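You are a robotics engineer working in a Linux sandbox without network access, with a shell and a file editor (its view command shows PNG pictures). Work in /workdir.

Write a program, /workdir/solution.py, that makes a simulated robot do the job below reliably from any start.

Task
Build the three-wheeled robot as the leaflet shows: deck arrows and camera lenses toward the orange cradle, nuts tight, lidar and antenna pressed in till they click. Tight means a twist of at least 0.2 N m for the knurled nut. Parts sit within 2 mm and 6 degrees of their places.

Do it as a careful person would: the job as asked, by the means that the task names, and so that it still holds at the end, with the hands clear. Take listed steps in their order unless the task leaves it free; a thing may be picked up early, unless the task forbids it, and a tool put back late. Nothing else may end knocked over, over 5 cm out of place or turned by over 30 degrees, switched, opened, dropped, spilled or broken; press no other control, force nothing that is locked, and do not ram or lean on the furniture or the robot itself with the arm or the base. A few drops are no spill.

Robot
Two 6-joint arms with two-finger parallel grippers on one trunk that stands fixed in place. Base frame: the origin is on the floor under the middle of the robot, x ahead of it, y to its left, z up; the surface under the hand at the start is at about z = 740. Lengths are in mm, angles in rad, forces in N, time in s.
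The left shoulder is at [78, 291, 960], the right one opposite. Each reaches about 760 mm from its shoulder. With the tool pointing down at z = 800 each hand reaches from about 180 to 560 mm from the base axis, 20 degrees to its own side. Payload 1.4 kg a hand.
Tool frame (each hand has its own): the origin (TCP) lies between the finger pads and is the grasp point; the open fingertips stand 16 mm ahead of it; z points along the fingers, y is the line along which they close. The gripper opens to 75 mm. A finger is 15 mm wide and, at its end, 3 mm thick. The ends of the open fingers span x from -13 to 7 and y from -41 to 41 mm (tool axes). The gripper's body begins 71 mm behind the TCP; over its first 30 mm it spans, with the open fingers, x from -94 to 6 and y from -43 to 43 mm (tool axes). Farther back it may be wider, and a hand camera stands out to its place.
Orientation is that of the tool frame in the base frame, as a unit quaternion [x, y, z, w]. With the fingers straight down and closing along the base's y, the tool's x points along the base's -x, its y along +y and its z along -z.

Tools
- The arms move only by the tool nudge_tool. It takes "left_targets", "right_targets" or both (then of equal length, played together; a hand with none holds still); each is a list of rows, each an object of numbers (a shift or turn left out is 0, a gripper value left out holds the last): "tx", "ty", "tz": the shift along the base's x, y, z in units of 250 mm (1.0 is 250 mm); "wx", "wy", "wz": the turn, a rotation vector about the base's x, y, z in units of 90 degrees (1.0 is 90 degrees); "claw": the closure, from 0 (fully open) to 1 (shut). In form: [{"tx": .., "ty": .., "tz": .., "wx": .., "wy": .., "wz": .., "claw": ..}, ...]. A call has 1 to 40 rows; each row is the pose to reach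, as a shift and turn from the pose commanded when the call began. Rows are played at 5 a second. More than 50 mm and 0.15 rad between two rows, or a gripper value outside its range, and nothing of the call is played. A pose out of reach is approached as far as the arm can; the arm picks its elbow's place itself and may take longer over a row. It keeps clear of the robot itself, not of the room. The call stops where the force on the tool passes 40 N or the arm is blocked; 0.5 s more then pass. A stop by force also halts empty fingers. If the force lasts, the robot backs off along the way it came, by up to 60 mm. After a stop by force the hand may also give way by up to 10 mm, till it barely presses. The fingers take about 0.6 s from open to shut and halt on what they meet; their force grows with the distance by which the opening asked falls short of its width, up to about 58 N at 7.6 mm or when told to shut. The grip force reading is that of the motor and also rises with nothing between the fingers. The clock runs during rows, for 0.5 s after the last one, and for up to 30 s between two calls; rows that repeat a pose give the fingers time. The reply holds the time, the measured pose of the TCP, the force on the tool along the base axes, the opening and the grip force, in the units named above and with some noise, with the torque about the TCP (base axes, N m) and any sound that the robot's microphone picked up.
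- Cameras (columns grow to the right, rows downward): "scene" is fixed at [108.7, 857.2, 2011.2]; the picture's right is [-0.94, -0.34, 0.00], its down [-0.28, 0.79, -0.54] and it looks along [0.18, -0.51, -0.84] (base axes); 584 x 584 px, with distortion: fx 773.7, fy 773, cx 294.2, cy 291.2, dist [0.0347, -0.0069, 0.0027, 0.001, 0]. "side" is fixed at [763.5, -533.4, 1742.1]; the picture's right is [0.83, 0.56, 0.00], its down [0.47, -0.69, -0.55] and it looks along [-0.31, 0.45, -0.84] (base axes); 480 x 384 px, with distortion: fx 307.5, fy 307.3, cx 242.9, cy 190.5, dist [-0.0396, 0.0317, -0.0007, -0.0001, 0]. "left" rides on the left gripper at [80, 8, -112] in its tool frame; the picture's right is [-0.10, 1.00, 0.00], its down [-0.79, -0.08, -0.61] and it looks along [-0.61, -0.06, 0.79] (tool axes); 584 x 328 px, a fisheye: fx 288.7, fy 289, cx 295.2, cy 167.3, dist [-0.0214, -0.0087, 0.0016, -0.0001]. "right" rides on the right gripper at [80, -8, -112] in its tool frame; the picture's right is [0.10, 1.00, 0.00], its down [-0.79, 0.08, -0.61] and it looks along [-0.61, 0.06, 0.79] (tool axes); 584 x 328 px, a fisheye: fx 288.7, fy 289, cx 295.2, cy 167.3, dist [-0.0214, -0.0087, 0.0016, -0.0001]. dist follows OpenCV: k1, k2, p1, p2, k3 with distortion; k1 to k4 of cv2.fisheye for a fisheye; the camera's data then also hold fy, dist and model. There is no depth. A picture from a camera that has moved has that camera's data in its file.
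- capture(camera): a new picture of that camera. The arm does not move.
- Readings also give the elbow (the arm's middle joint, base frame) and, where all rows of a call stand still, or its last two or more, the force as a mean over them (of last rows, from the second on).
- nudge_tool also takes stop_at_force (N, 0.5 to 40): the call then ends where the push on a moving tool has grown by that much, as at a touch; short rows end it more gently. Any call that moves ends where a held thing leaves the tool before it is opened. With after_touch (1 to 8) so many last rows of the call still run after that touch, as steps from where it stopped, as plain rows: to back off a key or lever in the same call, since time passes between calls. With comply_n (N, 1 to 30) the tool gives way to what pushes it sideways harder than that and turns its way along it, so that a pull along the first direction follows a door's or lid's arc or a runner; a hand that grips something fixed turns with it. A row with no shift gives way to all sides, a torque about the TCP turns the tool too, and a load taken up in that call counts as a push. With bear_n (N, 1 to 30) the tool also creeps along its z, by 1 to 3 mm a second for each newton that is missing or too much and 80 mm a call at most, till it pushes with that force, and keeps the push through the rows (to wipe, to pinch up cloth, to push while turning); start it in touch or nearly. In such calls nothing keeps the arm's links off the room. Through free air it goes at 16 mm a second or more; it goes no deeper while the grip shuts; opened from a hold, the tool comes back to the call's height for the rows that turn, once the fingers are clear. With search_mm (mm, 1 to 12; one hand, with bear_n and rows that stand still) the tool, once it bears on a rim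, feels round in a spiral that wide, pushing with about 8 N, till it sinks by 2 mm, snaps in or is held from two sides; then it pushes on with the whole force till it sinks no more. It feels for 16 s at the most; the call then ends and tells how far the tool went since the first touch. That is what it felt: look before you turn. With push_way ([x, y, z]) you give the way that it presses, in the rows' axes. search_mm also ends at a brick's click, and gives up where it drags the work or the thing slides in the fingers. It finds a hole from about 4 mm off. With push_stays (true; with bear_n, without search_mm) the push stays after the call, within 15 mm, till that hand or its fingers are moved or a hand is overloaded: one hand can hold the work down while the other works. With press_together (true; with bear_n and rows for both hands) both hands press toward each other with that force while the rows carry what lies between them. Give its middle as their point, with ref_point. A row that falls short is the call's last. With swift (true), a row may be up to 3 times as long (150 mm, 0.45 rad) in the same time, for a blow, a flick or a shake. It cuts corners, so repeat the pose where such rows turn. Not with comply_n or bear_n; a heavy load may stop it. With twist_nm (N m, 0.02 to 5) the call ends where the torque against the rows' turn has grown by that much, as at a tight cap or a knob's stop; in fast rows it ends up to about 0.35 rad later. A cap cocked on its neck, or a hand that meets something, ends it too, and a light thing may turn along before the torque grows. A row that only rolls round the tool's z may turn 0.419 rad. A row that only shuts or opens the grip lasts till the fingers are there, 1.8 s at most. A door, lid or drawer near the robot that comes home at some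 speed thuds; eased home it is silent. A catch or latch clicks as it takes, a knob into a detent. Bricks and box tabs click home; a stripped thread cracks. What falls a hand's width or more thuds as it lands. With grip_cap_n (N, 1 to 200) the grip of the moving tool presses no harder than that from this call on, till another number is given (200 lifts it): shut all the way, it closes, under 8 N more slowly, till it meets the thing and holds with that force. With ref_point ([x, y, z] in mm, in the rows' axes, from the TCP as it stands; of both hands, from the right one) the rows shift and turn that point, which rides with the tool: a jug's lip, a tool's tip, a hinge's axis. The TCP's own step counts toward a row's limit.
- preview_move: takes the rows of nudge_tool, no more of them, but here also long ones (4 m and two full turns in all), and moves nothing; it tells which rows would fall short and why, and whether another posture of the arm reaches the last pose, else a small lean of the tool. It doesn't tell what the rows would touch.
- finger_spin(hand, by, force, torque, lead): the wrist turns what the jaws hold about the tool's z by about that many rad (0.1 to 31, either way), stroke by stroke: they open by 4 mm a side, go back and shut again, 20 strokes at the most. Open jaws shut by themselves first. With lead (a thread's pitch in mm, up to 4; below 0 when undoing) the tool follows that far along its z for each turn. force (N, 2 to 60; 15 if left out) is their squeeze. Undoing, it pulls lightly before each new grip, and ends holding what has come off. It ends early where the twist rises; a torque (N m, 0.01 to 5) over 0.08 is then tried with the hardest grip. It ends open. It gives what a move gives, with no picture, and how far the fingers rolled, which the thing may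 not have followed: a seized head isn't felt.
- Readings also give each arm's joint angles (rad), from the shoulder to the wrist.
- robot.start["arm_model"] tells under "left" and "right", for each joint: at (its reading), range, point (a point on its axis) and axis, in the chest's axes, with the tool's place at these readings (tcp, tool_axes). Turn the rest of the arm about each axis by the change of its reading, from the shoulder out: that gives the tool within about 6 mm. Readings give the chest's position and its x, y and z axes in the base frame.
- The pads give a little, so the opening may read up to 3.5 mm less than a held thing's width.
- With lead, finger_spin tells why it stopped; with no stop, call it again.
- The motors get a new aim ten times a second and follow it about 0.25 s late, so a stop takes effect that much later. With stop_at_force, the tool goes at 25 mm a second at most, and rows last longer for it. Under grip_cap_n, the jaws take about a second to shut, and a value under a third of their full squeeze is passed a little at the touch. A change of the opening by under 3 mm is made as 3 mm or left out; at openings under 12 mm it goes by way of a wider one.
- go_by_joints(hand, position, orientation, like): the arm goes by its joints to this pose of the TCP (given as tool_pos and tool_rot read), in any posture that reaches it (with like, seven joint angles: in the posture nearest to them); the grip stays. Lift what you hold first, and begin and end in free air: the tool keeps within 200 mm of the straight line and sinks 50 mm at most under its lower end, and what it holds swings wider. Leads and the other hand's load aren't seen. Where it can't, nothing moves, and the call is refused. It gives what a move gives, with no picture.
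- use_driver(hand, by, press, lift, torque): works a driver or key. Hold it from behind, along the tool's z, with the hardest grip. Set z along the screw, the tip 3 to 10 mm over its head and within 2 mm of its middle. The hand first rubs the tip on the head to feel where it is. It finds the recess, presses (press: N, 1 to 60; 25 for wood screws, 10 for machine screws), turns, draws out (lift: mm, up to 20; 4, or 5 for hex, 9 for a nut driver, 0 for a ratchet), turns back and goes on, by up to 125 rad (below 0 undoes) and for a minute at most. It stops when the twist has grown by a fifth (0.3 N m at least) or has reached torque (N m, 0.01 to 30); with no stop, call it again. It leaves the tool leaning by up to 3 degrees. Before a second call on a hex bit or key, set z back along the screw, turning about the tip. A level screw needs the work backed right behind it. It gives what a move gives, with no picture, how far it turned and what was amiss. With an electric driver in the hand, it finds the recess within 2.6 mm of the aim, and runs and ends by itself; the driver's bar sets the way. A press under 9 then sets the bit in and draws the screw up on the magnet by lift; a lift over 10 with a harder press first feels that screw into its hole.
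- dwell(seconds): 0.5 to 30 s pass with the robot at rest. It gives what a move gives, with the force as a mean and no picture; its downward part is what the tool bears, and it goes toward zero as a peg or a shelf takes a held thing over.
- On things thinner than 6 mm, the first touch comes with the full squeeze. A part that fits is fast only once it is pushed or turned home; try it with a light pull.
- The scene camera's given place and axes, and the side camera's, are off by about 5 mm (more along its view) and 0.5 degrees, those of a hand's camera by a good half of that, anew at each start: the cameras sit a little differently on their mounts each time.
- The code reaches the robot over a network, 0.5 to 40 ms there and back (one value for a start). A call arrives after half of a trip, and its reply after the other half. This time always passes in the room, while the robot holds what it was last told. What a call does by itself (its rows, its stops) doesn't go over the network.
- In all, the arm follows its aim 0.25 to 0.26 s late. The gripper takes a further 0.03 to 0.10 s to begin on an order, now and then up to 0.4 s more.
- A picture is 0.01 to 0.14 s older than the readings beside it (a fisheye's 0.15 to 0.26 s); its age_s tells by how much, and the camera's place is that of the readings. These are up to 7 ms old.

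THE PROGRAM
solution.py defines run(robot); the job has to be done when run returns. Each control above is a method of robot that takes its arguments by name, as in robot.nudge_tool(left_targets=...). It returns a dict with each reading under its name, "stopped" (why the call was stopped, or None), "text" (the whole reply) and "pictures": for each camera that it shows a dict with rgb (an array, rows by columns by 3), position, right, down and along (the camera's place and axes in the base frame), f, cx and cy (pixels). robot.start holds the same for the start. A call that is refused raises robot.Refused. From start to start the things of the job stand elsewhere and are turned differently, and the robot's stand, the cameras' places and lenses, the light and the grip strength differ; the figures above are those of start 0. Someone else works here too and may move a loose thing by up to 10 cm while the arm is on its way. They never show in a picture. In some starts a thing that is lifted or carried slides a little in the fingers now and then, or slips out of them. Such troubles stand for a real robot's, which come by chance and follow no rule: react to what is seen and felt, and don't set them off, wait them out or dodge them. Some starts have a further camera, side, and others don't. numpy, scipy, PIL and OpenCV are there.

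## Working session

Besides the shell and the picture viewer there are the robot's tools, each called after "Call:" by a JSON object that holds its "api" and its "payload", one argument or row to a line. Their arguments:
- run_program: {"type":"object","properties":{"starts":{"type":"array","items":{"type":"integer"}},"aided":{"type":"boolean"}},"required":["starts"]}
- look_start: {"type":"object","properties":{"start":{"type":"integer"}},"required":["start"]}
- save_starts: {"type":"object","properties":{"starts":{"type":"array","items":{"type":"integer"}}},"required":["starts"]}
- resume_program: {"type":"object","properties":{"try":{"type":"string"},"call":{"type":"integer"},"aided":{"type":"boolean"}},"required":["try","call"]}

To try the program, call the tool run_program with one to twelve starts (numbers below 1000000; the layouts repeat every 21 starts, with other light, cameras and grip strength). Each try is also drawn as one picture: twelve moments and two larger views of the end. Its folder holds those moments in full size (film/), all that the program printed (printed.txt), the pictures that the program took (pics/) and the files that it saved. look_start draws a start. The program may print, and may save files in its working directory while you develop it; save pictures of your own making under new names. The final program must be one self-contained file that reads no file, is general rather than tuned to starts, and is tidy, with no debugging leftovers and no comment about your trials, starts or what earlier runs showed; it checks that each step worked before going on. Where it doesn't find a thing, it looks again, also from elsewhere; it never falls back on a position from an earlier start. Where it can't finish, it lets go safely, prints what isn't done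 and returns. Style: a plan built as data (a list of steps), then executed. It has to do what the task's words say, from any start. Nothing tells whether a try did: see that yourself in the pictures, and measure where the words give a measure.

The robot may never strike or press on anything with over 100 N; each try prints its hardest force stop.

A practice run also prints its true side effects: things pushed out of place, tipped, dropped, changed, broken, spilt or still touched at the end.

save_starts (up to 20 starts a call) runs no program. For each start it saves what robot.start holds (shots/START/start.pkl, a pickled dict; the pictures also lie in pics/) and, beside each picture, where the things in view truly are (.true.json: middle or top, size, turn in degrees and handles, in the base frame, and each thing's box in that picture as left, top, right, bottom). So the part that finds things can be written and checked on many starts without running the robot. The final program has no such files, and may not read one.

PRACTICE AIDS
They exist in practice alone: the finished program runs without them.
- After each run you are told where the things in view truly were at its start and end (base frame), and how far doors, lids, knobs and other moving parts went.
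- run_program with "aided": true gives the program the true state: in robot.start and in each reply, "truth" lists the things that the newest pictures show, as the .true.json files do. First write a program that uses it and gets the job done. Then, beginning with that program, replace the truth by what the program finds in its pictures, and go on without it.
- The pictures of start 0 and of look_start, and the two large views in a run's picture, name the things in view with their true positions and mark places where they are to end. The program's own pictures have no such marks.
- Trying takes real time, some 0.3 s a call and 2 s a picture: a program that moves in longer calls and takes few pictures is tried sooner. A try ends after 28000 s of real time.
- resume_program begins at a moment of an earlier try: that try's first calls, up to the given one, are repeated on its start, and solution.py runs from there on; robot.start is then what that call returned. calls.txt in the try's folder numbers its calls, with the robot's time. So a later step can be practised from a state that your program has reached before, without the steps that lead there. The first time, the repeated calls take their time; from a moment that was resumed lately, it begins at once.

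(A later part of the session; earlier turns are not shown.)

```bash
cd /workdir; cat src/j_hands.py
```

```text
# ---------------------------------------------------------------- handling

WEIGHTS = {"drive": 1.4, "battery": 1.2, "lower": 0.9, "upper": 0.8, "lidar": 0.8, "computer": 0.5, "stereo": 0.5, "nut": 0.4}
LEAD, TIGHT, BIT = 1 / (2 * np.pi), 0.29, radians(18)
FORCES = (5, 11, 17, 23, 28, 32, 35)
SNUG, LOOSE = spread(0.8, 0.8, 0.6, 1.2, 1.2, 1.5), spread(1.5, 1.5, 4, 3, 3, 3)
SLIDES = spread(0.5, 0.1, 0.5, 0.3, 1.2, 0.3), spread(2.5, 0.3, 2.5, 1.5, 5, 1.5), spread(7, 1, 7, 3, 18, 3)


def outline(half_x, half_y, z=0):
    return np.array([(x, y, z) for x in (-half_x, half_x) for y in (-half_y, half_y)])


def circle(radius, z=0, turns=ROUND):
    return carry(turns, [(-radius, 0, z)])[:, 0]


# The points with which a part meets its seat, and how much lower than the last the first of them is held on the way in.
# A part that goes over a stud leans the other way.
FEET = {"drive": (outline(13.5, 17.5, -14.5), 3.6), "battery": (outline(17.6, 35.5), 3.6), "computer": (outline(16.5, 27.6), 3.2),
        "stereo": (outline(11.3, 32.3), 3.2), "lidar": (circle(9), 1.2), "antenna": (circle(3.2, -8), 0.5),
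        "short": (circle(3, -15), -0.5), "long": (circle(3, -25), -0.5), "nut": (circle(3), -0.4),
        **{kind: (circle(STUD_OUT, 0, THIRDS), 2.0) for kind in DECKS}}


@dataclass
class Step:
    """One part and its seat: a frame on the base part, and how far above it the part begins to engage."""
    kind: str
    base: str
    frame: np.ndarray
    entry: float
    drops: tuple = (0,)
    finish: str = "rest"
    catch: float = 3.8


def right(miss):
    """Whether a part that is this far from its seat counts as sitting in it."""
    return norm(miss[:2]) < 1.7 and miss[2] > -1.7 and norm(miss[3:]) < radians(4.5)


class Hands:
    """Picks parts up, sets them down and seats them."""

    def __init__(self, eyes):
        self.eyes, self.rig, self.sight, self.planner = eyes, eyes.rig, eyes.sight, Planner(eyes.rig)

    def tool_for(self, body, frame):
        """The pose of the tool that puts the part that it holds at this frame."""
        return frame @ inverse(self.sight.belief.values[body])

    def spare(self, arm, body, tool, width, most):
        """The opening that leaves the fingers as much room beside the part as beside all else."""
        openings = np.minimum(width + 2 * np.arange(3.5, most + 0.1, 0.5), OPEN)
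        postures, space = arm.joints_for(np.array([backed(tool, height) for height in (0, 12, 25)])), Space(arm, skip=[body])
        room = [min(space.gaps(arm.balls(postures, opening, loaded=False), floor=1).min() + 1.5, (opening - width) / 2)
                for opening in openings]
        return openings[np.argmax(room)]

    def overlap(self, body, tool):
        """How far the fingertips reach down beside the part."""
        skin = carry(self.sight.where(body), body.shape.skin)
        tips = carry(tool, [(-5, 0, 15), (7, 0, 15)])
        return skin[norm((skin - tips[0])[:, :2], axis=1) < 30, 2].max(initial=0) - tips[:, 2].min()

    def reach(self, arm, body, grasp, width):
        """Brings the open fingers down beside the part; tells whether it stayed where it was meanwhile."""
        def goal():
            return self.sight.where(body) @ grasp

        opening = self.spare(arm, body, goal(), width, 8)
        travel(arm, arm.joints_for(backed(goal(), HOVER)), opening)
        if not self.eyes.check(self.eyes.shoot(arm.hand), body):
            return False
        spare = (opening - width) / 2
        weights = np.diag(1 / np.array([2, min(2, spare / 3), 3, 0.04, 0.06, 0.04])) @ twist_axes(goal()).T
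        above = np.clip(self.overlap(body, goal()) + 6, 10, HOVER - 8)
        arm.follow(arm.line(backed(goal(), above)), pace=20)
        if not self.eyes.check(self.eyes.shoot(arm.hand), body):
            return False
        arm.settle(backed(goal(), above), weights, 4)
        arm.follow(arm.line(goal(), 5), pace=10, touching=True)
        note("pick miss", twist_between(arm.tool, goal()) @ twist_axes(goal()) * np.repeat([1, 57.3], 3), "above", above, "opening", opening)  #dbg
        arm.settle(goal(), np.diag(1 / np.array([2.5, 2.5, 2.2, 0.05, 0.07, 0.05])) @ twist_axes(goal()).T, 3, touching=True)
        if norm(twist_between(arm.tool, goal())[:3]) > 5.5:
            raise Trouble(f"the fingers do not get down beside the {body.name}")
        return True

    def pick(self, body, move):
        """Grips the part; tells whether it stayed where it was till then."""
        arm = move.arm
        if not self.reach(arm, body, move.grasp, move.width):
            return False
        arm.relax()
        arm.grip(0)
        note("gripped", arm.opening, move.width, self.rig.reply[arm.hand + "_gripper_force"])  #dbg
        if not max(SHUT, move.width - 4.5) < arm.opening < move.width + 2.5:
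            raise Trouble(f"the fingers do not hold the {body.name} as meant")
        self.sight.attach(body, arm.hand, move.grasp)
        arm.friction.weigh(WEIGHTS.get(body.kind, 0.2))
        return True

    def let_go(self, arm, rise, cov):
        body = arm.load
        opening = self.spare(arm, body, arm.tool, arm.opening, 5)
        arm.relax()
        self.sight.release(body, cov)
        arm.friction.weigh(0)
        arm.grip(opening)
        arm.rise(max(rise, self.overlap(body, arm.tool) + 8))

    def set_down(self, arm, frame):
        body = arm.load
        travel(arm, arm.joints_for(shift(z=HOVER) @ self.tool_for(body, frame)))
        self.see(arm, [arm.hand])
        arm.follow(arm.line(shift(z=6) @ self.tool_for(body, frame)), pace=20)
        arm.follow(arm.line(shift(z=-4) @ self.tool_for(body, frame), 4), pace=5, touching=True)
        note("set down", twist_between(self.sight.where(body), frame) * np.repeat([1, 57.3], 3))  #dbg
        self.let_go(arm, HOVER, spread(2, 2, 2, 3, 3, 3))
        self.eyes.check(self.eyes.shoot(arm.hand), body)

    def drag(self, body, whim):
        """Draws a part that no grasp reaches nearer over the bench, and finds it again."""
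        if not (haul := self.planner.haul(body, whim)):
            self.eyes.relocate([body])
            raise Trouble(f"no hand gets hold of the {body.name}")
        arm, pinch, width, way = haul
        if self.reach(arm, body, pinch, width):
            opening = arm.opening
            arm.relax()
            arm.grip(0)
            note("pinched", arm.opening, width)  #dbg
            if arm.opening > SHUT:
                arm.follow(arm.line(pose(at=way) @ arm.tool), pace=15, touching=True)
                self.sight.nudge([body], way * (1, 1, 0), np.zeros((6, 6)))
                arm.relax()
            arm.grip(opening)
            arm.rise(HOVER)
            self.eyes.relocate([body])

    # ---- seating

    def seat_frame(self, step):
        return self.sight.where(self.eyes.parts(step.base)[0]) @ step.frame

    def wheel_way(self, step):
        """The way to a drive unit's wheel, which hangs lower than its foot and has to pass outside the cradle."""
        return self.seat_frame(step)[:3, 0] * (step.kind == "drive")

    def seat_frames(self, step):
        """All frames at which the part may be let go, and what each costs for each arm, which feels its way in outward."""
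        seat, turns, drops = self.seat_frame(step), KINDS[step.kind].turns, np.array(step.drops)
        against = [[40 * max(arm.outward(seat[:3, 3]) @ self.wheel_way(step) - 0.55, 0)] for arm in self.rig.arms.values()]
        return (shift(z=drops)[:, None] @ seat @ turns).reshape(-1, 4, 4), np.repeat(drops / 24, len(turns)) + against

    def miss(self, body, step):
        """The twist from the part to its seat, turns that don't matter aside."""
        frame, seat, turns = self.sight.where(body), self.seat_frame(step), KINDS[step.kind].turns
        if len(turns) < len(ROUND):
            return min((twist_between(frame, goal) for goal in seat @ turns), key=lambda twist: norm(twist[3:]))
        axis = frame[:3, 2] * (np.sign(frame[2, 2]) if len(turns) > len(ROUND) else 1)
        lean = np.cross(axis, seat[:3, 2])
        return np.r_[seat[:3, 3] - frame[:3, 3], unit(lean) * np.arctan2(norm(lean), axis @ seat[:3, 2])]

    def aligned(self, body, step, height, twist=np.zeros(6)):
        """The pose of the tool that holds the part square over its seat, this far up, but for a twist about its foot."""
        seat, foot = twisted(self.sight.where(body), self.miss(body, step)), self.foot(body, step)
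        return self.tool_for(body, twisted(shift(z=height) @ seat, twist_at(self.sight.where(body)[:3, 3] - foot) @ twist))

    def foot(self, body, step):
        return self.sight.where(body)[:3, 3] + UP * FEET[step.kind][0][0, 2]

    def height(self, body, step):
        return -self.miss(body, step)[2]

    def engaged(self, body, step):
        """Whether the part is in its seat or on its stud, if not all the way down."""
        miss = self.miss(body, step)
        return norm(miss[:2]) < 4 and -4 < -miss[2] < step.entry - 2 and norm(miss[3:]) < radians(10)

    def lean(self, step, way):
        """The turn that dips the part's leading corner, so that it finds the seat first and stops at its far wall."""
        feet, dip = FEET[step.kind]
        feet = (feet * (1, 1, 0)) @ self.seat_frame(step)[:3, :3].T
        slope = np.linalg.pinv(feet)[:, (feet @ way).argmax()]
        return np.cross(UP, slope) * dip / np.ptp(feet @ slope)

    def watch(self, arm, step, way):
        """Brings the other hand's camera to where it sees the seat from another side; gives the cameras to look with."""
        other, target = self.rig.other(arm), carry(self.seat_frame(step), (0, 0, step.entry + SHAPES[step.kind].corners[:, 2].min()))
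        view = self.sight.where(self.eyes.album[-1])[:3, 2] * (1, 1, 0)
        try:
            space = Space.beside(other, way)
            other.follow(Space.beside(other).route(space.viewpoint(target, 190, 330, 32, unlike=[unit(view)])))
            return arm.hand, other.hand
        except Trouble:
            return arm.hand,

    def see(self, arm, cameras):
        """Measures the part that the hand holds with these cameras; it has slid only if that fits clearly better."""
        if arm.opening < SHUT:
            raise Trouble(f"the {arm.load.name} has slipped out of the fingers")
        sight, body, pictures, trials = self.sight, arm.load, [self.eyes.shoot(camera) for camera in cameras], []
        prior = sight.belief
        for doubt, order in itertools.product(SLIDES, itertools.permutations(pictures)):
            sight.belief = prior.copy()
            sight.loosen_grip(body, doubt)
            shares = [sight.fit(picture, body, 0.42) for picture in order]
            slid = norm(carry(sight.belief.values[body] - prior.values[body], body.shape.corners), axis=1).mean()
            found = np.mean([max(share, 0.3) ** 3 for share in shares if share is not None] or [1]) ** (1 / 3)
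            trials.append((found - min(slid / 60, 0.25), sight.belief))
            note("  see", shares, slid, trials[-1][0])  #dbg
            if trials[-1][0] > 0.78 + 0.08 * (len(cameras) == 1):
                break
        sight.belief = max(trials, key=lambda trial: trial[0])[1]

    def approach(self, arm, step, cameras):
        """Brings the part just over its seat and a little short of it, moving outward last."""
        body, out = arm.load, arm.outward(self.seat_frame(step)[:3, 3])
        wheel = self.wheel_way(step)
        lean, level = self.lean(step, out - 3 * wheel), step.entry + abs(FEET[step.kind][1]) / 2 + 3

        def leaning(height, ahead):
            """The tool's pose at this height and this far out, with as much of the lean as the arm reaches."""
            for share in (1, 0.6, 0.3, 0):
                if np.isfinite(arm.strain(arm.joints_for(self.aligned(body, step, level, np.r_[3 * out, share * lean])))):
                    break
            return self.aligned(body, step, height, np.r_[ahead * out + wheel * max(2 - ahead * out @ wheel, 0), share * lean])

        for _ in range(3):
            arm.follow(arm.line(leaning(level + 5, -6)), pace=10)
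            note("hover", self.state(arm, step))  #dbg
            if self.height(body, step) > level:
                break
        self.see(arm, cameras)
        goal = leaning(level, -2.5)
        arm.follow(arm.line(goal), pace=6)
        span = norm(FEET[step.kind][0][0, :2]) * (len(KINDS[step.kind].turns) < len(ROUND))
        weights = np.vstack([np.r_[np.cross(UP, out), 0, 0, 0] / 2, np.r_[0, 0, 0, out] / 0.025, np.r_[0, 0, 0, UP] * span / 0.45])
        arm.settle(goal, weights @ twist_at(self.foot(body, step) - arm.tool[:3, 3]), 3, usable=(0, 4, 5))
        note("approach", self.state(arm, step), "lean", np.degrees(lean))  #dbg

    def state(self, arm, step):  #dbg
        m, out = self.miss(arm.load, step), arm.outward(self.seat_frame(step)[:3, 3])  #dbg
        m = -twist_at(self.foot(arm.load, step) - self.sight.where(arm.load)[:3, 3]) @ m  #dbg
        return np.r_[m[:3] @ out, m[:3] @ np.cross(UP, out), m[2] - step.entry, np.degrees(m[3:])]  #dbg

    def rub(self, arm, step, level, depth, advance):
        """Rubs the part from side to side under a light push, and outward, till it sinks this deep under the level it rides on."""
        body, foot = arm.load, self.foot(arm.load, step)
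        out, slopes = arm.outward(foot), arm.jacobian(foot)
        side = np.cross(UP, out)
        ways = np.array([np.r_[out, 0, 0, 0], np.r_[side, 0, 0, 0], np.r_[UP, 0, 0, 0], np.r_[0, 0, 0, UP]]) @ slopes
        outward, across, about = np.zeros((3, 6))
        outward[1:3], across[0] = np.linalg.solve(ways[[0, 2], 1:3], (1, 0)), 1 / ways[1, 0]
        about[[0, 5]] = np.linalg.solve(ways[[1, 3]][:, [0, 5]], (0, 1)) * (step.kind in DECKS)

        def off():
            miss = twist_at(self.foot(body, step) - self.sight.where(body)[:3, 3]) @ self.miss(body, step)
            return -miss[:3] @ out, -miss[:3] @ side

        press, clicks = arm.friction.lag(arm.joints, 1)[1] + radians(0.45), self.rig.clicks
        aim = arm.reading + arm.friction.lag(arm.joints, np.array([0, 0, -0.8 * bool(advance), 0, 0, 0]))
        aim += slopes[2] * -2 / 1000 / STIFFNESS - off()[1] * across
        swing, last, heights = 7, off(), [self.height(body, step)]
        for count in range(24):
            aloft = bool(advance) and heights[-1] > level + 0.5
            if aloft and count > 3 and heights[-3] - heights[-1] < 0.5:
                level, aloft, press = heights[-1], False, press - radians(0.24)
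            press += radians(0.12) * (aloft and count > 0)
            fall = np.clip(heights[-1] - level - 0.5, 0, 6) if aloft else 1.5 * (heights[-1] < step.entry - 1.8)
            aim[1] = arm.reading[1] + press + fall / -ways[2, 1]
            aim += outward * advance * (np.clip(-2.5 - last[0], 0, 2) + (not aloft))
            arm.send([aim + (-1) ** count * swing * across + (-1) ** (count // 2) * radians(2) * about * (not aloft)], pace=4)
            now = off()
< truncated lines 277-300 >
...urn cameras
            self.see(arm, cameras); note("missed", self.state(arm, step))  #dbg
            arm.follow(arm.line(shift(z=step.entry + 8 - self.height(body, step)) @ arm.tool), pace=8, touching=True)
            self.see(arm, cameras)
        raise Trouble(f"the {body.name} does not go into its seat")

    def lower(self, arm, step, height, cameras):
        """Straightens the part and slides it down its seat to this height, in strides that grow as long as it follows.

        A spacer wedges on its stud if the soft wrist gives way, so for it the aims lead by a push straight down.
        """
        body, stalls = arm.load, 0
        stride, force, end = (4, 3, height - 1) if step.kind in SPACERS else (14, 0, height - 4)
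        while stalls < 5:
            start, push = self.height(body, step), (force + 2 * stalls) * arm.give(self.foot(body, step))
            stride = min(stride, start - end)
            arm.follow(arm.line(self.aligned(body, step, start - stride), 6), pace=8, touching=True, push=push)
            now = self.height(body, step)
            note("down", self.state(arm, step), now, "to", height, "stride", stride, "lag", np.degrees(arm.aim - arm.reading))  #dbg
            if now < height + 2.5:
                return
            if start - now > max(0.4 * stride, 1.5):
                stride = min(2 * stride, 30)
                continue
            stride, stalls = 8, stalls + 1
            if stalls % 2:
                self.rub(arm, step, now - 2.5, 0, 0)
            else:
                self.see(arm, cameras)

    def centre(self, arm, step, cameras, clicks):
        """Takes the part off the walls of its pocket, in which it has some play, and presses it home if it sits tight."""
        body = arm.load
        self.see(arm, cameras)
        note("centre", self.miss(body, step) * np.repeat([1, 57.3], 3))  #dbg
        high = self.height(body, step) > 1.2
        if norm(self.miss(body, step)[:2]) > 1.1:
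            weights = np.diag(1 / np.array([1.2, 1.2, 2.5, 0.04, 0.04, 0.04])) @ twist_at(self.foot(body, step) - arm.tool[:3, 3])
            arm.settle(self.aligned(body, step, 1.8), weights, 6, touching=True)
            note("centred", self.miss(body, step) * np.repeat([1, 57.3], 3))  #dbg
        for forces in (FORCES[:2], FORCES[1:4], FORCES[2:6]):
            if high:
                self.press(arm, self.foot(body, step), clicks, forces)
                cameras = [arm.hand]
                self.see(arm, cameras)
                high = self.height(body, step) > 1.5
                note("pressed", self.miss(body, step) * np.repeat([1, 57.3], 3))  #dbg
        return cameras

    def press(self, arm, point, clicks, forces=FORCES):
        """Pushes straight down at this point, harder and harder, till there have been more than so many clicks."""
        park(self.rig.other(arm))
        push = arm.give(point)
        start = arm.reading + arm.friction.lag(arm.joints, np.sign(push) * (abs(push) > 2e-4))
        for force in forces:
            if self.rig.clicks == clicks:
                arm.send([start + push * force] * 2, pace=20)
                note("press", force, arm.tool[:3, 3], "F", self.rig.reply[arm.hand + "_force"], self.rig.reply[arm.hand + "_ft_torque"], "lag", np.degrees(arm.aim - arm.reading), self.rig.clicks - clicks)  #dbg
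        arm.send([start], pace=35)

    def push(self, arm, body, clicks):
        """Presses on the part's top with the tips of the shut fingers."""
        arm.grip(0)
        top = carry(self.sight.where(body), (0, 0, body.shape.corners[:, 2].max()))
        tool = pose(arm.tool[:3, :3], top) @ shift(-1, 0, -15)
        arm.follow(arm.line(shift(z=8) @ tool), pace=15)
        arm.follow(arm.line(shift(z=-4) @ tool, 4), pace=6, touching=True)
        self.press(arm, top, clicks)
        arm.rise(HOVER)

    def screw(self, body, step, whim):
        """Turns the nut down stroke by stroke with a light grip, near the end bit by bit, and tightens it once it bears."""
        stroke = self.planner.stroke(body, self.seat_frame(step), whim)
        arm, span, angle, idle = stroke.arm, stroke.span, stroke.entry, [0.08]
        first, lowest = stroke.first, stroke.lowest  #dbg

        def tools(angles):
            foot = self.sight.where(body)[:3, 3] + UP * max(stroke.lowest - self.height(body, step), 0)
            return pose(at=foot) @ turn("z", -np.array(angles)) @ stroke.first

        def swing(end, opening):
            """Turns the hand round the nut to this angle; gives the twist that is felt there."""
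            nonlocal angle
            angles, angle = np.linspace(angle, end, 40), end
            bends = abs(np.diff(arm.joints_for(tools(angles))[:, 2]))
            rows = np.r_[0, np.maximum(abs(np.diff(angles)) / BIT, bends / BEND).cumsum()]
            arm.swing(arm.joints_for(tools(np.interp(np.linspace(0, rows[-1], int(rows[-1] + 1.8)), rows, angles))), opening)
            note("  swing", np.degrees(end), "h", self.height(body, step), "M", self.rig.reply[arm.hand + "_ft_torque"], arm.opening, self.rig.reply[arm.hand + "_gripper_force"], "lag", np.degrees(arm.aim - arm.reading), "off", twist_between(tools(end), arm.tool)[:3] @ (turn("z", -end) @ pose(np.c_[np.cross(first[:3, 1], UP), first[:3, 1], UP]))[:3, :3])  #dbg
            if norm(twist_between(tools(end), arm.tool)[:3]) > 11:
                raise Trouble(f"the fingers catch on something beside the {body.name}")
            return self.rig.reply[arm.hand + "_ft_torque"][2]

        def probe(opening):
            """The twist after one short stroke. The soft arm and pads limit it, so that it cannot strip the thread."""
            swing((span - BIT) / 2, NUT_FREE)
            arm.grip(opening)
            return swing((span + BIT) / 2, opening)

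        def tighten():
            """Tells whether the nut withstands the twist asked for, twice running, under a firmer and firmer grip."""
            empty, twists = probe(NUT_FREE), [0]
            for squeeze in (4.5, 6, 8, 8, 8, 8):
                twists.append(probe(NUT_WIDTH - squeeze) - empty)
                note("tighten", twists[-1])  #dbg
                if min(twists[-2:]) > TIGHT or twists[-1] < 0.1:
                    break
            arm.relax()
            arm.grip(NUT_FREE)
            return np.mean(sorted(twists)[-2:]) > TIGHT - 0.04 and twists[-1] > 0.2

        park(self.rig.other(arm))
        note("stroke", arm.hand, np.degrees(span), "lowest", lowest, "lean", np.degrees(np.arccos(-first[2, 2])), (inverse(first) @ (0, 0, 11.65, 1))[:3], np.degrees(arm.joints_for(tools([0, span]))).round().tolist())  #dbg
        if not self.reach(arm, body, inverse(self.sight.where(body)) @ tools(angle), NUT_WIDTH):
            raise Trouble(f"the {body.name} is not on its stud")
        bears = self.height(body, step) < 0.7
        for count in range(int(8.5 / LEAD / span) + 4):
            if bears and tighten():
                break
            swing(0, NUT_FREE)
            if count % 3 == 2:
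                self.eyes.jostle(0.2, 0.4)
                self.sight.fit(self.eyes.shoot(arm.hand), body, 0.4)
                note("height", self.height(body, step))  #dbg
            bears = False
            while angle < span - 0.1 and not bears:
                height = self.height(body, step)
                turned = min(max((height - 0.6) / LEAD, 2 * BIT), span - angle)
                twist = swing(angle + turned, NUT_WIDTH - 2.4)
                self.sight.nudge([body], -0.9 * LEAD * turned * UP, spread(0.01, 0.01, 0.1, 0.01, 0.01, 0.01))
                idle += [twist] * int(height > 1)
                bears = twist > np.median(idle) + 0.1 + 0.06 * (height > 2)
            bears |= self.height(body, step) < -0.9
        else:
            raise Trouble(f"the {body.name} does not get tight")
        arm.rise(HOVER)
        self.eyes.jostle(0.7, 1.5)
        self.verify(body, step, [arm.hand])

    def verify(self, body, step, cameras, height=0):
        """Checks by eye, if need be from more sides, that the part sits in its seat or this far up on it."""
        sight, eyes = self.sight, self.eyes
        seat = inverse(self.seat_frame(step)) @ shift(z=height) @ twisted(sight.where(body), self.miss(body, step))
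        pictures, body.seated = [eyes.shoot(camera) for camera in cameras], False

        def trial(prior, doubt):
            """The belief, the share of edges found and the miss, when the part may be this far from its place."""
            sight.belief = prior.copy()
            sight.tie(body, eyes.parts(step.base)[0], self.seat_frame(step) @ seat, doubt)
            areas = np.array([sight.presence(picture, body)[1] for picture in pictures])
            shares = [(sight.fit(pictures[k], body, 0.3), areas[k] ** 0.5) for k in np.argsort(-areas) if areas[k] > 170]
            shares, weights = np.array([found for found in shares if found[0] is not None] or [(0, 1)]).T
            return sight.belief, np.average(shares, weights=weights), self.miss(body, step) + np.r_[height * UP, 0, 0, 0]

        for looks in range(3):
            if looks:
                target = carry(self.seat_frame(step), body.shape.middle)
                views = [unit(sight.where(old)[:3, 2] * (1, 1, 0)) for old in pictures]
                pictures.append(eyes.look(eyes.nearest_arm(target), target, 170, 300, 40, unlike=views))
            prior = sight.belief
            (snug, share, miss), (loose, best, far) = (trial(prior, doubt) for doubt in (SNUG, (1 + looks) ** 2 * LOOSE))
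            note("verify", share, miss * np.repeat([1, 57.3], 3), best, far * np.repeat([1, 57.3], 3))  #dbg
            if share > 0.42 and right(miss) and (share > best - 0.08 or right(far)):
                sight.belief, body.seated = snug, not height
                return
            sight.belief = prior
        sight.belief = loose
        if best < 0.4:
            eyes.relocate([body])
        raise Trouble(f"the {body.name} does not sit right")

    # ---- whole steps

    def candidates(self, step):
        """The loose parts of the step's kind, the nearest to the seat first."""
        bodies = [body for body in self.eyes.parts(step.kind) if not body.seated]
        if not bodies:
            self.eyes.survey()
            raise Trouble(f"the {KINDS[step.kind].name} was not to be seen")
        return sorted(bodies, key=lambda body: norm((self.sight.where(body) - self.seat_frame(step))[:3, 3]))

    def advance(self, step, clicks, whim):
        """Makes the next move toward the step's end; tells whether that is reached."""
        self.eyes.keep(0)
        self.eyes.hints = {step.kind: shift(z=np.arange(0, step.entry + 3, 3)) @ self.seat_frame(step)}
        bodies = self.candidates(step)
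        body, engaged = bodies[0], self.engaged(bodies[0], step)
        if step.kind == "stereo" and body not in self.eyes.faced:
            self.eyes.face(body)
            return False
        if engaged and step.finish == "screw":
            self.screw(body, step, whim)
            return True
        if engaged and right(self.miss(body, step)) and (step.finish in ("rest", "centre") or self.rig.clicks > clicks):
            self.verify(body, step, [])
            return True
        for body in bodies[:1] if engaged else bodies:
            if move := self.planner.plan(body, *self.seat_frames(step), step.entry + 14, whim):
                break
        else:
            self.drag(body, whim)
            return False
        note("move", move.arm.hand, move.width, move.final, move.target[:3, 3], np.degrees(move.arm.joints_for(self.sight.where(body) @ move.grasp)), np.degrees(move.arm.joints_for(move.target @ move.grasp)))  #dbg
        arm, cameras, drop = move.arm, [move.arm.hand], (move.target - self.seat_frame(step))[2, 3]
        if not self.pick(body, move):
            return False
        if not engaged:
            arm.rise(HOVER, pace=15)
            self.see(arm, [arm.hand])
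            if not move.final:
                self.set_down(arm, move.target)
                return False
            cameras = self.insert(arm, step, move)
        if step.finish != "screw":
            self.lower(arm, step, drop, cameras)
        if step.finish == "centre":
            cameras = self.centre(arm, step, cameras, clicks)
        if step.finish == "press":
            self.press(arm, self.foot(body, step), clicks)
        self.let_go(arm, max(step.entry + 12 - drop, 30), np.zeros((6, 6)))
        if step.finish == "push" and self.rig.clicks == clicks:
            self.push(arm, body, clicks)
        if step.finish in ("press", "push"):
            if self.rig.clicks == clicks:
                raise Trouble(f"the {body.name} does not click")
            cameras = [arm.hand]
        self.verify(body, step, cameras, drop * (step.finish == "screw"))
        if step.finish == "screw":
            self.screw(body, step, whim)
        return True

    def recover(self, step):
        """Leaves both hands empty and in free air, and every part's place known."""
        for arm in sorted(self.rig.arms.values(), key=lambda arm: bool(arm.load)):
            body = arm.load
            arm.reset()
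            if body:
                arm.grip(0)
            if body and arm.opening > SHUT and self.engaged(body, step):
                self.let_go(arm, step.entry + 12, spread(1, 1, 3, 2, 2, 2))
            elif body and arm.opening > SHUT:
                if Space(arm).clearance(arm.joints[None])[0] < 20:
                    arm.rise(HOVER, pace=15)
                self.see(arm, [arm.hand])
                self.set_down(arm, self.planner.spot_for(arm))
            elif body:
                self.sight.release(body, spread(3, 3, 3, 5, 5, 5))
                arm.friction.weigh(0)
                arm.rise(HOVER)
                self.eyes.relocate([body])
            else:
                if Space(arm).clearance(arm.joints[None])[0] < 12:
                    arm.grip(min(arm.opening + 8, OPEN))
                    arm.rise(HOVER)
                with suppress(Trouble):
                    park(arm)

    def place(self, step):
        """Takes a part of the step's kind to its seat, if need be in several moves and after mishaps."""
        clicks, mishaps, sound = self.rig.clicks, 0, True
        for _ in range(16):
            try:
                if not sound:
                    self.eyes.jostle(1.5, 2)
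                    self.recover(step)
                sound = True
                if self.advance(step, clicks, min(mishaps, 3)):
                    return
            except self.rig.troubles as trouble:
                print(f"Trying again: {trouble}.")
                note("TROUBLE", trouble, "" if isinstance(trouble, Trouble) else traceback.format_exc())  #dbg
                mishaps, sound = mishaps + 1, False
                if mishaps > globals().get("MAX_MISHAPS", 99): break  #dbg
        raise Trouble(f"the {KINDS[step.kind].name} could not be fitted")
```

```bash
cd /workdir; sed -n 275,302p src/j_hands.py; cat src/k_plan.py; cat src/h_eyes.py
```

```text
            arm.send([aim + (-1) ** count * swing * across + (-1) ** (count // 2) * radians(2) * about * (not aloft)], pace=4)
            now = off()
            heights.append(self.height(body, step))
            note("  rub", count, self.state(arm, step), "swing", swing, "lag", np.degrees(arm.aim - arm.reading))  #dbg
            if heights[-1] < level - depth or self.rig.clicks > clicks:
                return norm(now) < 5
            if now[0] > 3 or not advance and count > 4:
                break
            swing, last = np.clip(swing + 0.4 * (5.5 - abs(now[1] - last[1])) * (count > 0), 4, 12), now
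        return False

    def insert(self, arm, step, move):
        """Carries the part over its seat and gets it started there; gives the cameras that see this."""
        body, drop = arm.load, (move.target - self.seat_frame(step))[2, 3]
        way = arm.joints_for(shift(z=np.linspace(step.entry + 14 - drop, 0, 4)) @ self.tool_for(body, move.target))
        if not np.isfinite(way).all():
            raise Trouble(f"the {body.name} is not held so that it reaches its seat")
        travel(arm, way[0])
        self.see(arm, [arm.hand])
        cameras = self.watch(arm, step, way[1:])
        for attempt in range(4):
            self.approach(arm, step, cameras)
            caught = self.rub(arm, step, step.entry, step.catch, 0.6)
            self.eyes.jostle(0.3, 0.5)
            if caught:
                return cameras
            self.see(arm, cameras); note("missed", self.state(arm, step))  #dbg
            arm.follow(arm.line(shift(z=step.entry + 8 - self.height(body, step)) @ arm.tool), pace=8, touching=True)
# ---------------------------------------------------------------- the job

PLAN = [
    *(Step("drive", "chassis", third @ shift(78, 0, 45), 11.4) for third in THIRDS),
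    *(Step("short", "chassis", third @ shift(-STUD_OUT, 0, 45), 101, (0, 12, 24, 36)) for third in THIRDS),
    Step("lower", "chassis", shift(z=60), 71, (0, 10, 20)),
    Step("computer", "lower", shift(52.1, 0, 4), 7, finish="centre"),
    Step("battery", "lower", shift(-8.1, 0, 4), 12, finish="centre"),
    *(Step("long", "chassis", third @ shift(-STUD_OUT, 0, 89), 67, (0, 12, 24, 36)) for third in THIRDS),
    Step("upper", "chassis", shift(z=114), 17),
    *(Step("nut", "chassis", third @ shift(-STUD_OUT, 0, 118), 13, (6.7,), "screw") for third in THIRDS),
    Step("antenna", "upper", shift(-30.2, 52, 12.6), 8, (2,), "press", 3),
    Step("lidar", "upper", shift(z=8.7), 8.3, (2,), "push", 3),
    Step("stereo", "upper", shift(57.9, 0, 4), 7, finish="centre"),
]


def run(robot):
    hands, todo = Hands(Eyes(Rig(robot))), list(PLAN)
    try:
        hands.eyes.calibrate()
        hands.eyes.survey()
        checkpoint(hands.eyes, "surveyed")  #dbg
        while todo:
            note("=== STEP", len(PLAN) - len(todo), todo[0].kind)  #dbg
            hands.place(todo[0])
            todo.pop(0)
            checkpoint(hands.eyes)  #dbg
    except hands.rig.troubles as trouble:
        print(f"Giving up: {trouble}.")
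        note(traceback.format_exc())  #dbg
        with suppress(*hands.rig.troubles):
            hands.recover(todo[0])
    for arm in hands.rig.arms.values():
        with suppress(*hands.rig.troubles):
            park(arm)
    print("Not fitted: " + ", ".join(KINDS[step.kind].name for step in todo) if todo else "The robot is built.")
# ---------------------------------------------------------------- looking

KIT = {"lower": 1, "upper": 1, "battery": 1, "computer": 1, "drive": 3, "long": 3, "nut": 3,
       "lidar": 1, "stereo": 1, "antenna": 1, "short": 3}
DECKS, SPACERS = ("lower", "upper"), ("short", "long")
SWEEP = [(-120, 170), (-130, 440), (70, 470), (230, 420), (190, 150)]


class Eyes:
    """Takes the cameras where they are needed, and keeps the list of bodies true to what they show."""

    def __init__(self, rig):
        self.rig, self.sight, self.album, self.chassis, self.faced, self.hints = rig, rig.sight, [], None, [], {}

    def parts(self, kind):
        return [body for body in self.sight.bodies if body.kind == kind]

    def missing(self):
        return [kind for kind, count in KIT.items() for _ in range(count - len(self.parts(kind)))]

    def keep(self, count):
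        """Drops all but the last pictures."""
        while len(self.album) > count:
            self.sight.forget(self.album.pop(0))

    def shoot(self, camera):
        """A new picture, by which the camera's place is corrected from what is built so far.

        If that fits badly, arm and work may stand further from their places than was thought.
        """
        sight, picture = self.sight, self.rig.capture(camera)
        self.album.append(picture)
        self.keep(30)
        built = [body for body in sight.bodies if body is self.chassis or body.seated and body.kind in DECKS]
        prior, trials, areas = sight.belief, [], np.array([sight.presence(picture, body)[1] for body in built])
        for doubt in (0, 0.3, 0.8) if camera in HANDS and areas.sum() > 2500 else (0,):
            sight.belief = prior.copy()
            if doubt:
                sight.doubt(camera, doubt ** 2)
                self.jostle(4 * doubt, 4 * doubt)
            shares = [max(sight.fit(picture, body) or 0, 0.44) for body in built]
            trials.append((shares @ areas / (areas.sum() + 1) - 0.1 * doubt ** 0.25, sight.belief))
            if doubt: note("  doubt", camera, doubt, shares, areas, [trial[0] for trial in trials])  #dbg
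            if trials[-1][0] > 0.53:
                break
        sight.belief = max(trials, key=lambda trial: trial[0])[1]
        return picture

    def jostle(self, distance, degrees):
        """Allows for what is built having shifted and turned in the jig, in which it has some play."""
        built = [self.chassis, *(body for body in self.sight.bodies if body.seated)]
        self.sight.nudge(built, np.zeros(3), spread(distance, distance, 0.02, 0.02, 0.02, degrees))

    def look(self, arm, target, near, far, slope, space=None, **wishes):
        travel(arm, (space or Space(arm)).viewpoint(np.array(target, float), near, far, slope, **wishes))
        return self.shoot(arm.hand)

    def nearest_arm(self, point):
        return min(self.rig.arms.values(), key=lambda arm: norm(arm_base(arm.hand) - point) + 1000 * bool(arm.load))

    def spot_chassis(self, pictures):
        """Takes the best of several tries at fitting the chassis to these two pictures, if it fits both."""
        sight, found, trials = self.sight, [], []
        spots = shift(*np.mgrid[250:700:10, -300:300:10].reshape(2, -1), BENCH) @ STATION
        for order in (pictures, pictures[::-1]):
            search = Search(sight, order[:1])
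            likeliest = spots[np.argsort(-search.merit("station", spots, 400)[0])[:300]]
            found += [(frame, order) for frame in search.distinct("station", likeliest, 80, 1, 2)]
        prior, chassis = sight.belief.copy(), sight.add("station", sight.station, np.eye(6))
        for frame, order in 2 * found:
            sight.belief = prior.copy()
            sight.belief.put(chassis, frame, spread(35, 35, 0.01, 0.01, 0.01, 8))
            shares = [sight.fit(picture, chassis) or 0 for picture in order]
            trials.append((sum(shares) * all(shares), sight.belief))
        share, sight.belief = max([(0, prior), *trials], key=lambda trial: trial[0])
        if share:
            self.chassis = chassis
        else:
            sight.forget(chassis)

    def calibrate(self):
        """Finds the chassis, and learns from it how the arms and cameras truly stand."""
        sight = self.sight
        for heading in (1.05, 1.25, 0.85, 1.1):
            pictures = []
            for arm in self.rig.arms.values():
                travel(arm, PARKED[arm.hand] + (SIDE[arm.hand] * heading, 0, 0, 0, 0, 0))
                pictures.append(self.shoot(arm.hand))
            for picture in pictures:
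                for finger in sight.fingers[picture.camera][:2]:
                    sight.fit(picture, finger)
            self.spot_chassis(pictures)
            if self.chassis:
                break
        else:
            raise Trouble("the chassis is not to be seen")
        sight.station = sight.where(self.chassis) @ STATION
        for arm in self.rig.arms.values():
            for roll, slope in ((-70, 60), (0, 75), (70, 45)):
                picture = self.look(arm, carry(sight.where(self.chassis), (0, 0, 40)), 270, 340, slope, roll=radians(roll))
                for finger in sight.fingers[arm.hand][:2]:
                    sight.fit(picture, finger)
        sight.station = sight.where(self.chassis) @ STATION
        self.chassis.kind, self.chassis.shape = "chassis", SHAPES["chassis"]
        for kind, frame in (("jig", sight.where(self.chassis)), ("racks", sight.station)):
            sight.tie(sight.add(kind, frame, np.eye(6)), self.chassis, frame, spread(0.3, 0.3, 0.1, 0.01, 0.01, 0.05))
        Search(sight, self.album).find("leaflet")

    def sweep(self):
        """Pictures of the whole bench."""
        for arm in self.rig.arms.values():
            for x, y in SWEEP:
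                target = carry(self.sight.station, (x, -SIDE[arm.hand] * y, 0)) + self.sight.random.normal(size=3) * (20, 20, 0)
                with suppress(Trouble):
                    self.look(arm, target, 300, 460, 60)
            travel(arm, PARKED[arm.hand])
        for camera in self.rig.fixed_cameras:
            self.shoot(camera)

    def search(self):
        """Looks in the pictures at hand for whatever is not known; tells whether all is known then."""
        search = Search(self.sight, self.album, self.hints)
        for kind in ["leaflet"] * (not self.parts("leaflet")) + self.missing():
            body = search.find(kind)
            note("found", kind, body and self.sight.where(body)[:3, 3])  #dbg
        return not self.missing()

    def survey(self):
        for _ in range(2):
            self.sweep()
            if self.search():
                break
        self.rig.floor = BENCH
        self.keep(0)

    def check(self, picture, *wanted):
        """Fits the loose parts that are near in the picture, and looks for those that are gone; tells whether none was."""
        sight, gone = self.sight, []
        for body in sorted(sight.bodies, key=lambda body: -body.shape.radius):
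            if body.kind in KIT and not body.seated and not body.hand:
                gain, area = sight.presence(picture, body)
                if body in wanted or area > 300:
                    if gain < -0.8 or sight.fit(picture, body, 0.4) == 0 and (gain < 0.3 or body in wanted):
                        gone.append(body)
            elif body in wanted:
                sight.fit(picture, body, 0.4)
        if gone:
            self.relocate(gone)
        return not gone

    def relocate(self, bodies):
        """Looks for these parts anew: first round where they were, then all over the bench."""
        places = [self.sight.where(body)[:3, 3] for body in bodies]
        note("relocate", [body.kind for body in bodies], places)  #dbg
        for body in bodies:
            self.sight.forget(body)
        self.keep(1)
        self.rig.floor = BENCH + 60
        for place in places[:3]:
            ways = []
            for slope in (70, 45):
                picture = self.look(self.nearest_arm(place), (*place[:2], BENCH + 20), 300, 420, slope, unlike=ways)
                ways.append(self.sight.where(picture)[:3, 2])
        if self.search():
            self.rig.floor = BENCH
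        else:
            self.survey()

    def face(self, body):
        """Tells the stereo camera's front from its back by the lighter strip under its lenses."""
        sight, evidence, ways = self.sight, 0, []
        patches = np.array([[(11.45, y, z) for y in np.linspace(-half, half, 9) for z in heights]
                            for half, heights in ((25, (3.5, 5.5, 7.5)), (12, (15, 18, 21)))])
        for _ in range(4):
            frame = sight.where(body)
            picture = self.look(self.nearest_arm(frame[:3, 3]), carry(frame, body.shape.middle), 200, 340, 40,
                                unlike=[frame[:3, 1]] * 3 + ways)
            if not self.check(picture, body):
                return
            camera = inverse(sight.where(body)) @ sight.where(picture)
            side = np.sign(camera[0, 3])
            points = carry(inverse(camera), patches * (side, 1, 1))
            pixels, depth = picture.pixels(points), norm(points, axis=2)
            seen = picture.shows(pixels) & (sight.cast(picture, unit(points).reshape(-1, 3))[0].reshape(depth.shape) > depth - 2)
            if seen.mean(1).min() > 0.4:
                strip, panel = (np.median(row[mask]) for row, mask in zip(sample(picture.tones, pixels)[..., 0], seen))
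                evidence += side * np.clip(np.log(strip / panel) / 0.2 - 1, -1, 1) * abs(unit(camera[:3, 3])[0])
                note("face", side, np.log(strip / panel), evidence, camera[:3, 3])  #dbg
            if abs(evidence) > 0.45:
                break
            ways = [sight.where(picture)[:3, 2]]
        if evidence < 0:
            sight.belief.values[body] = sight.belief.values[body] @ HALF_TURNS[1]
        self.faced.append(body)
```

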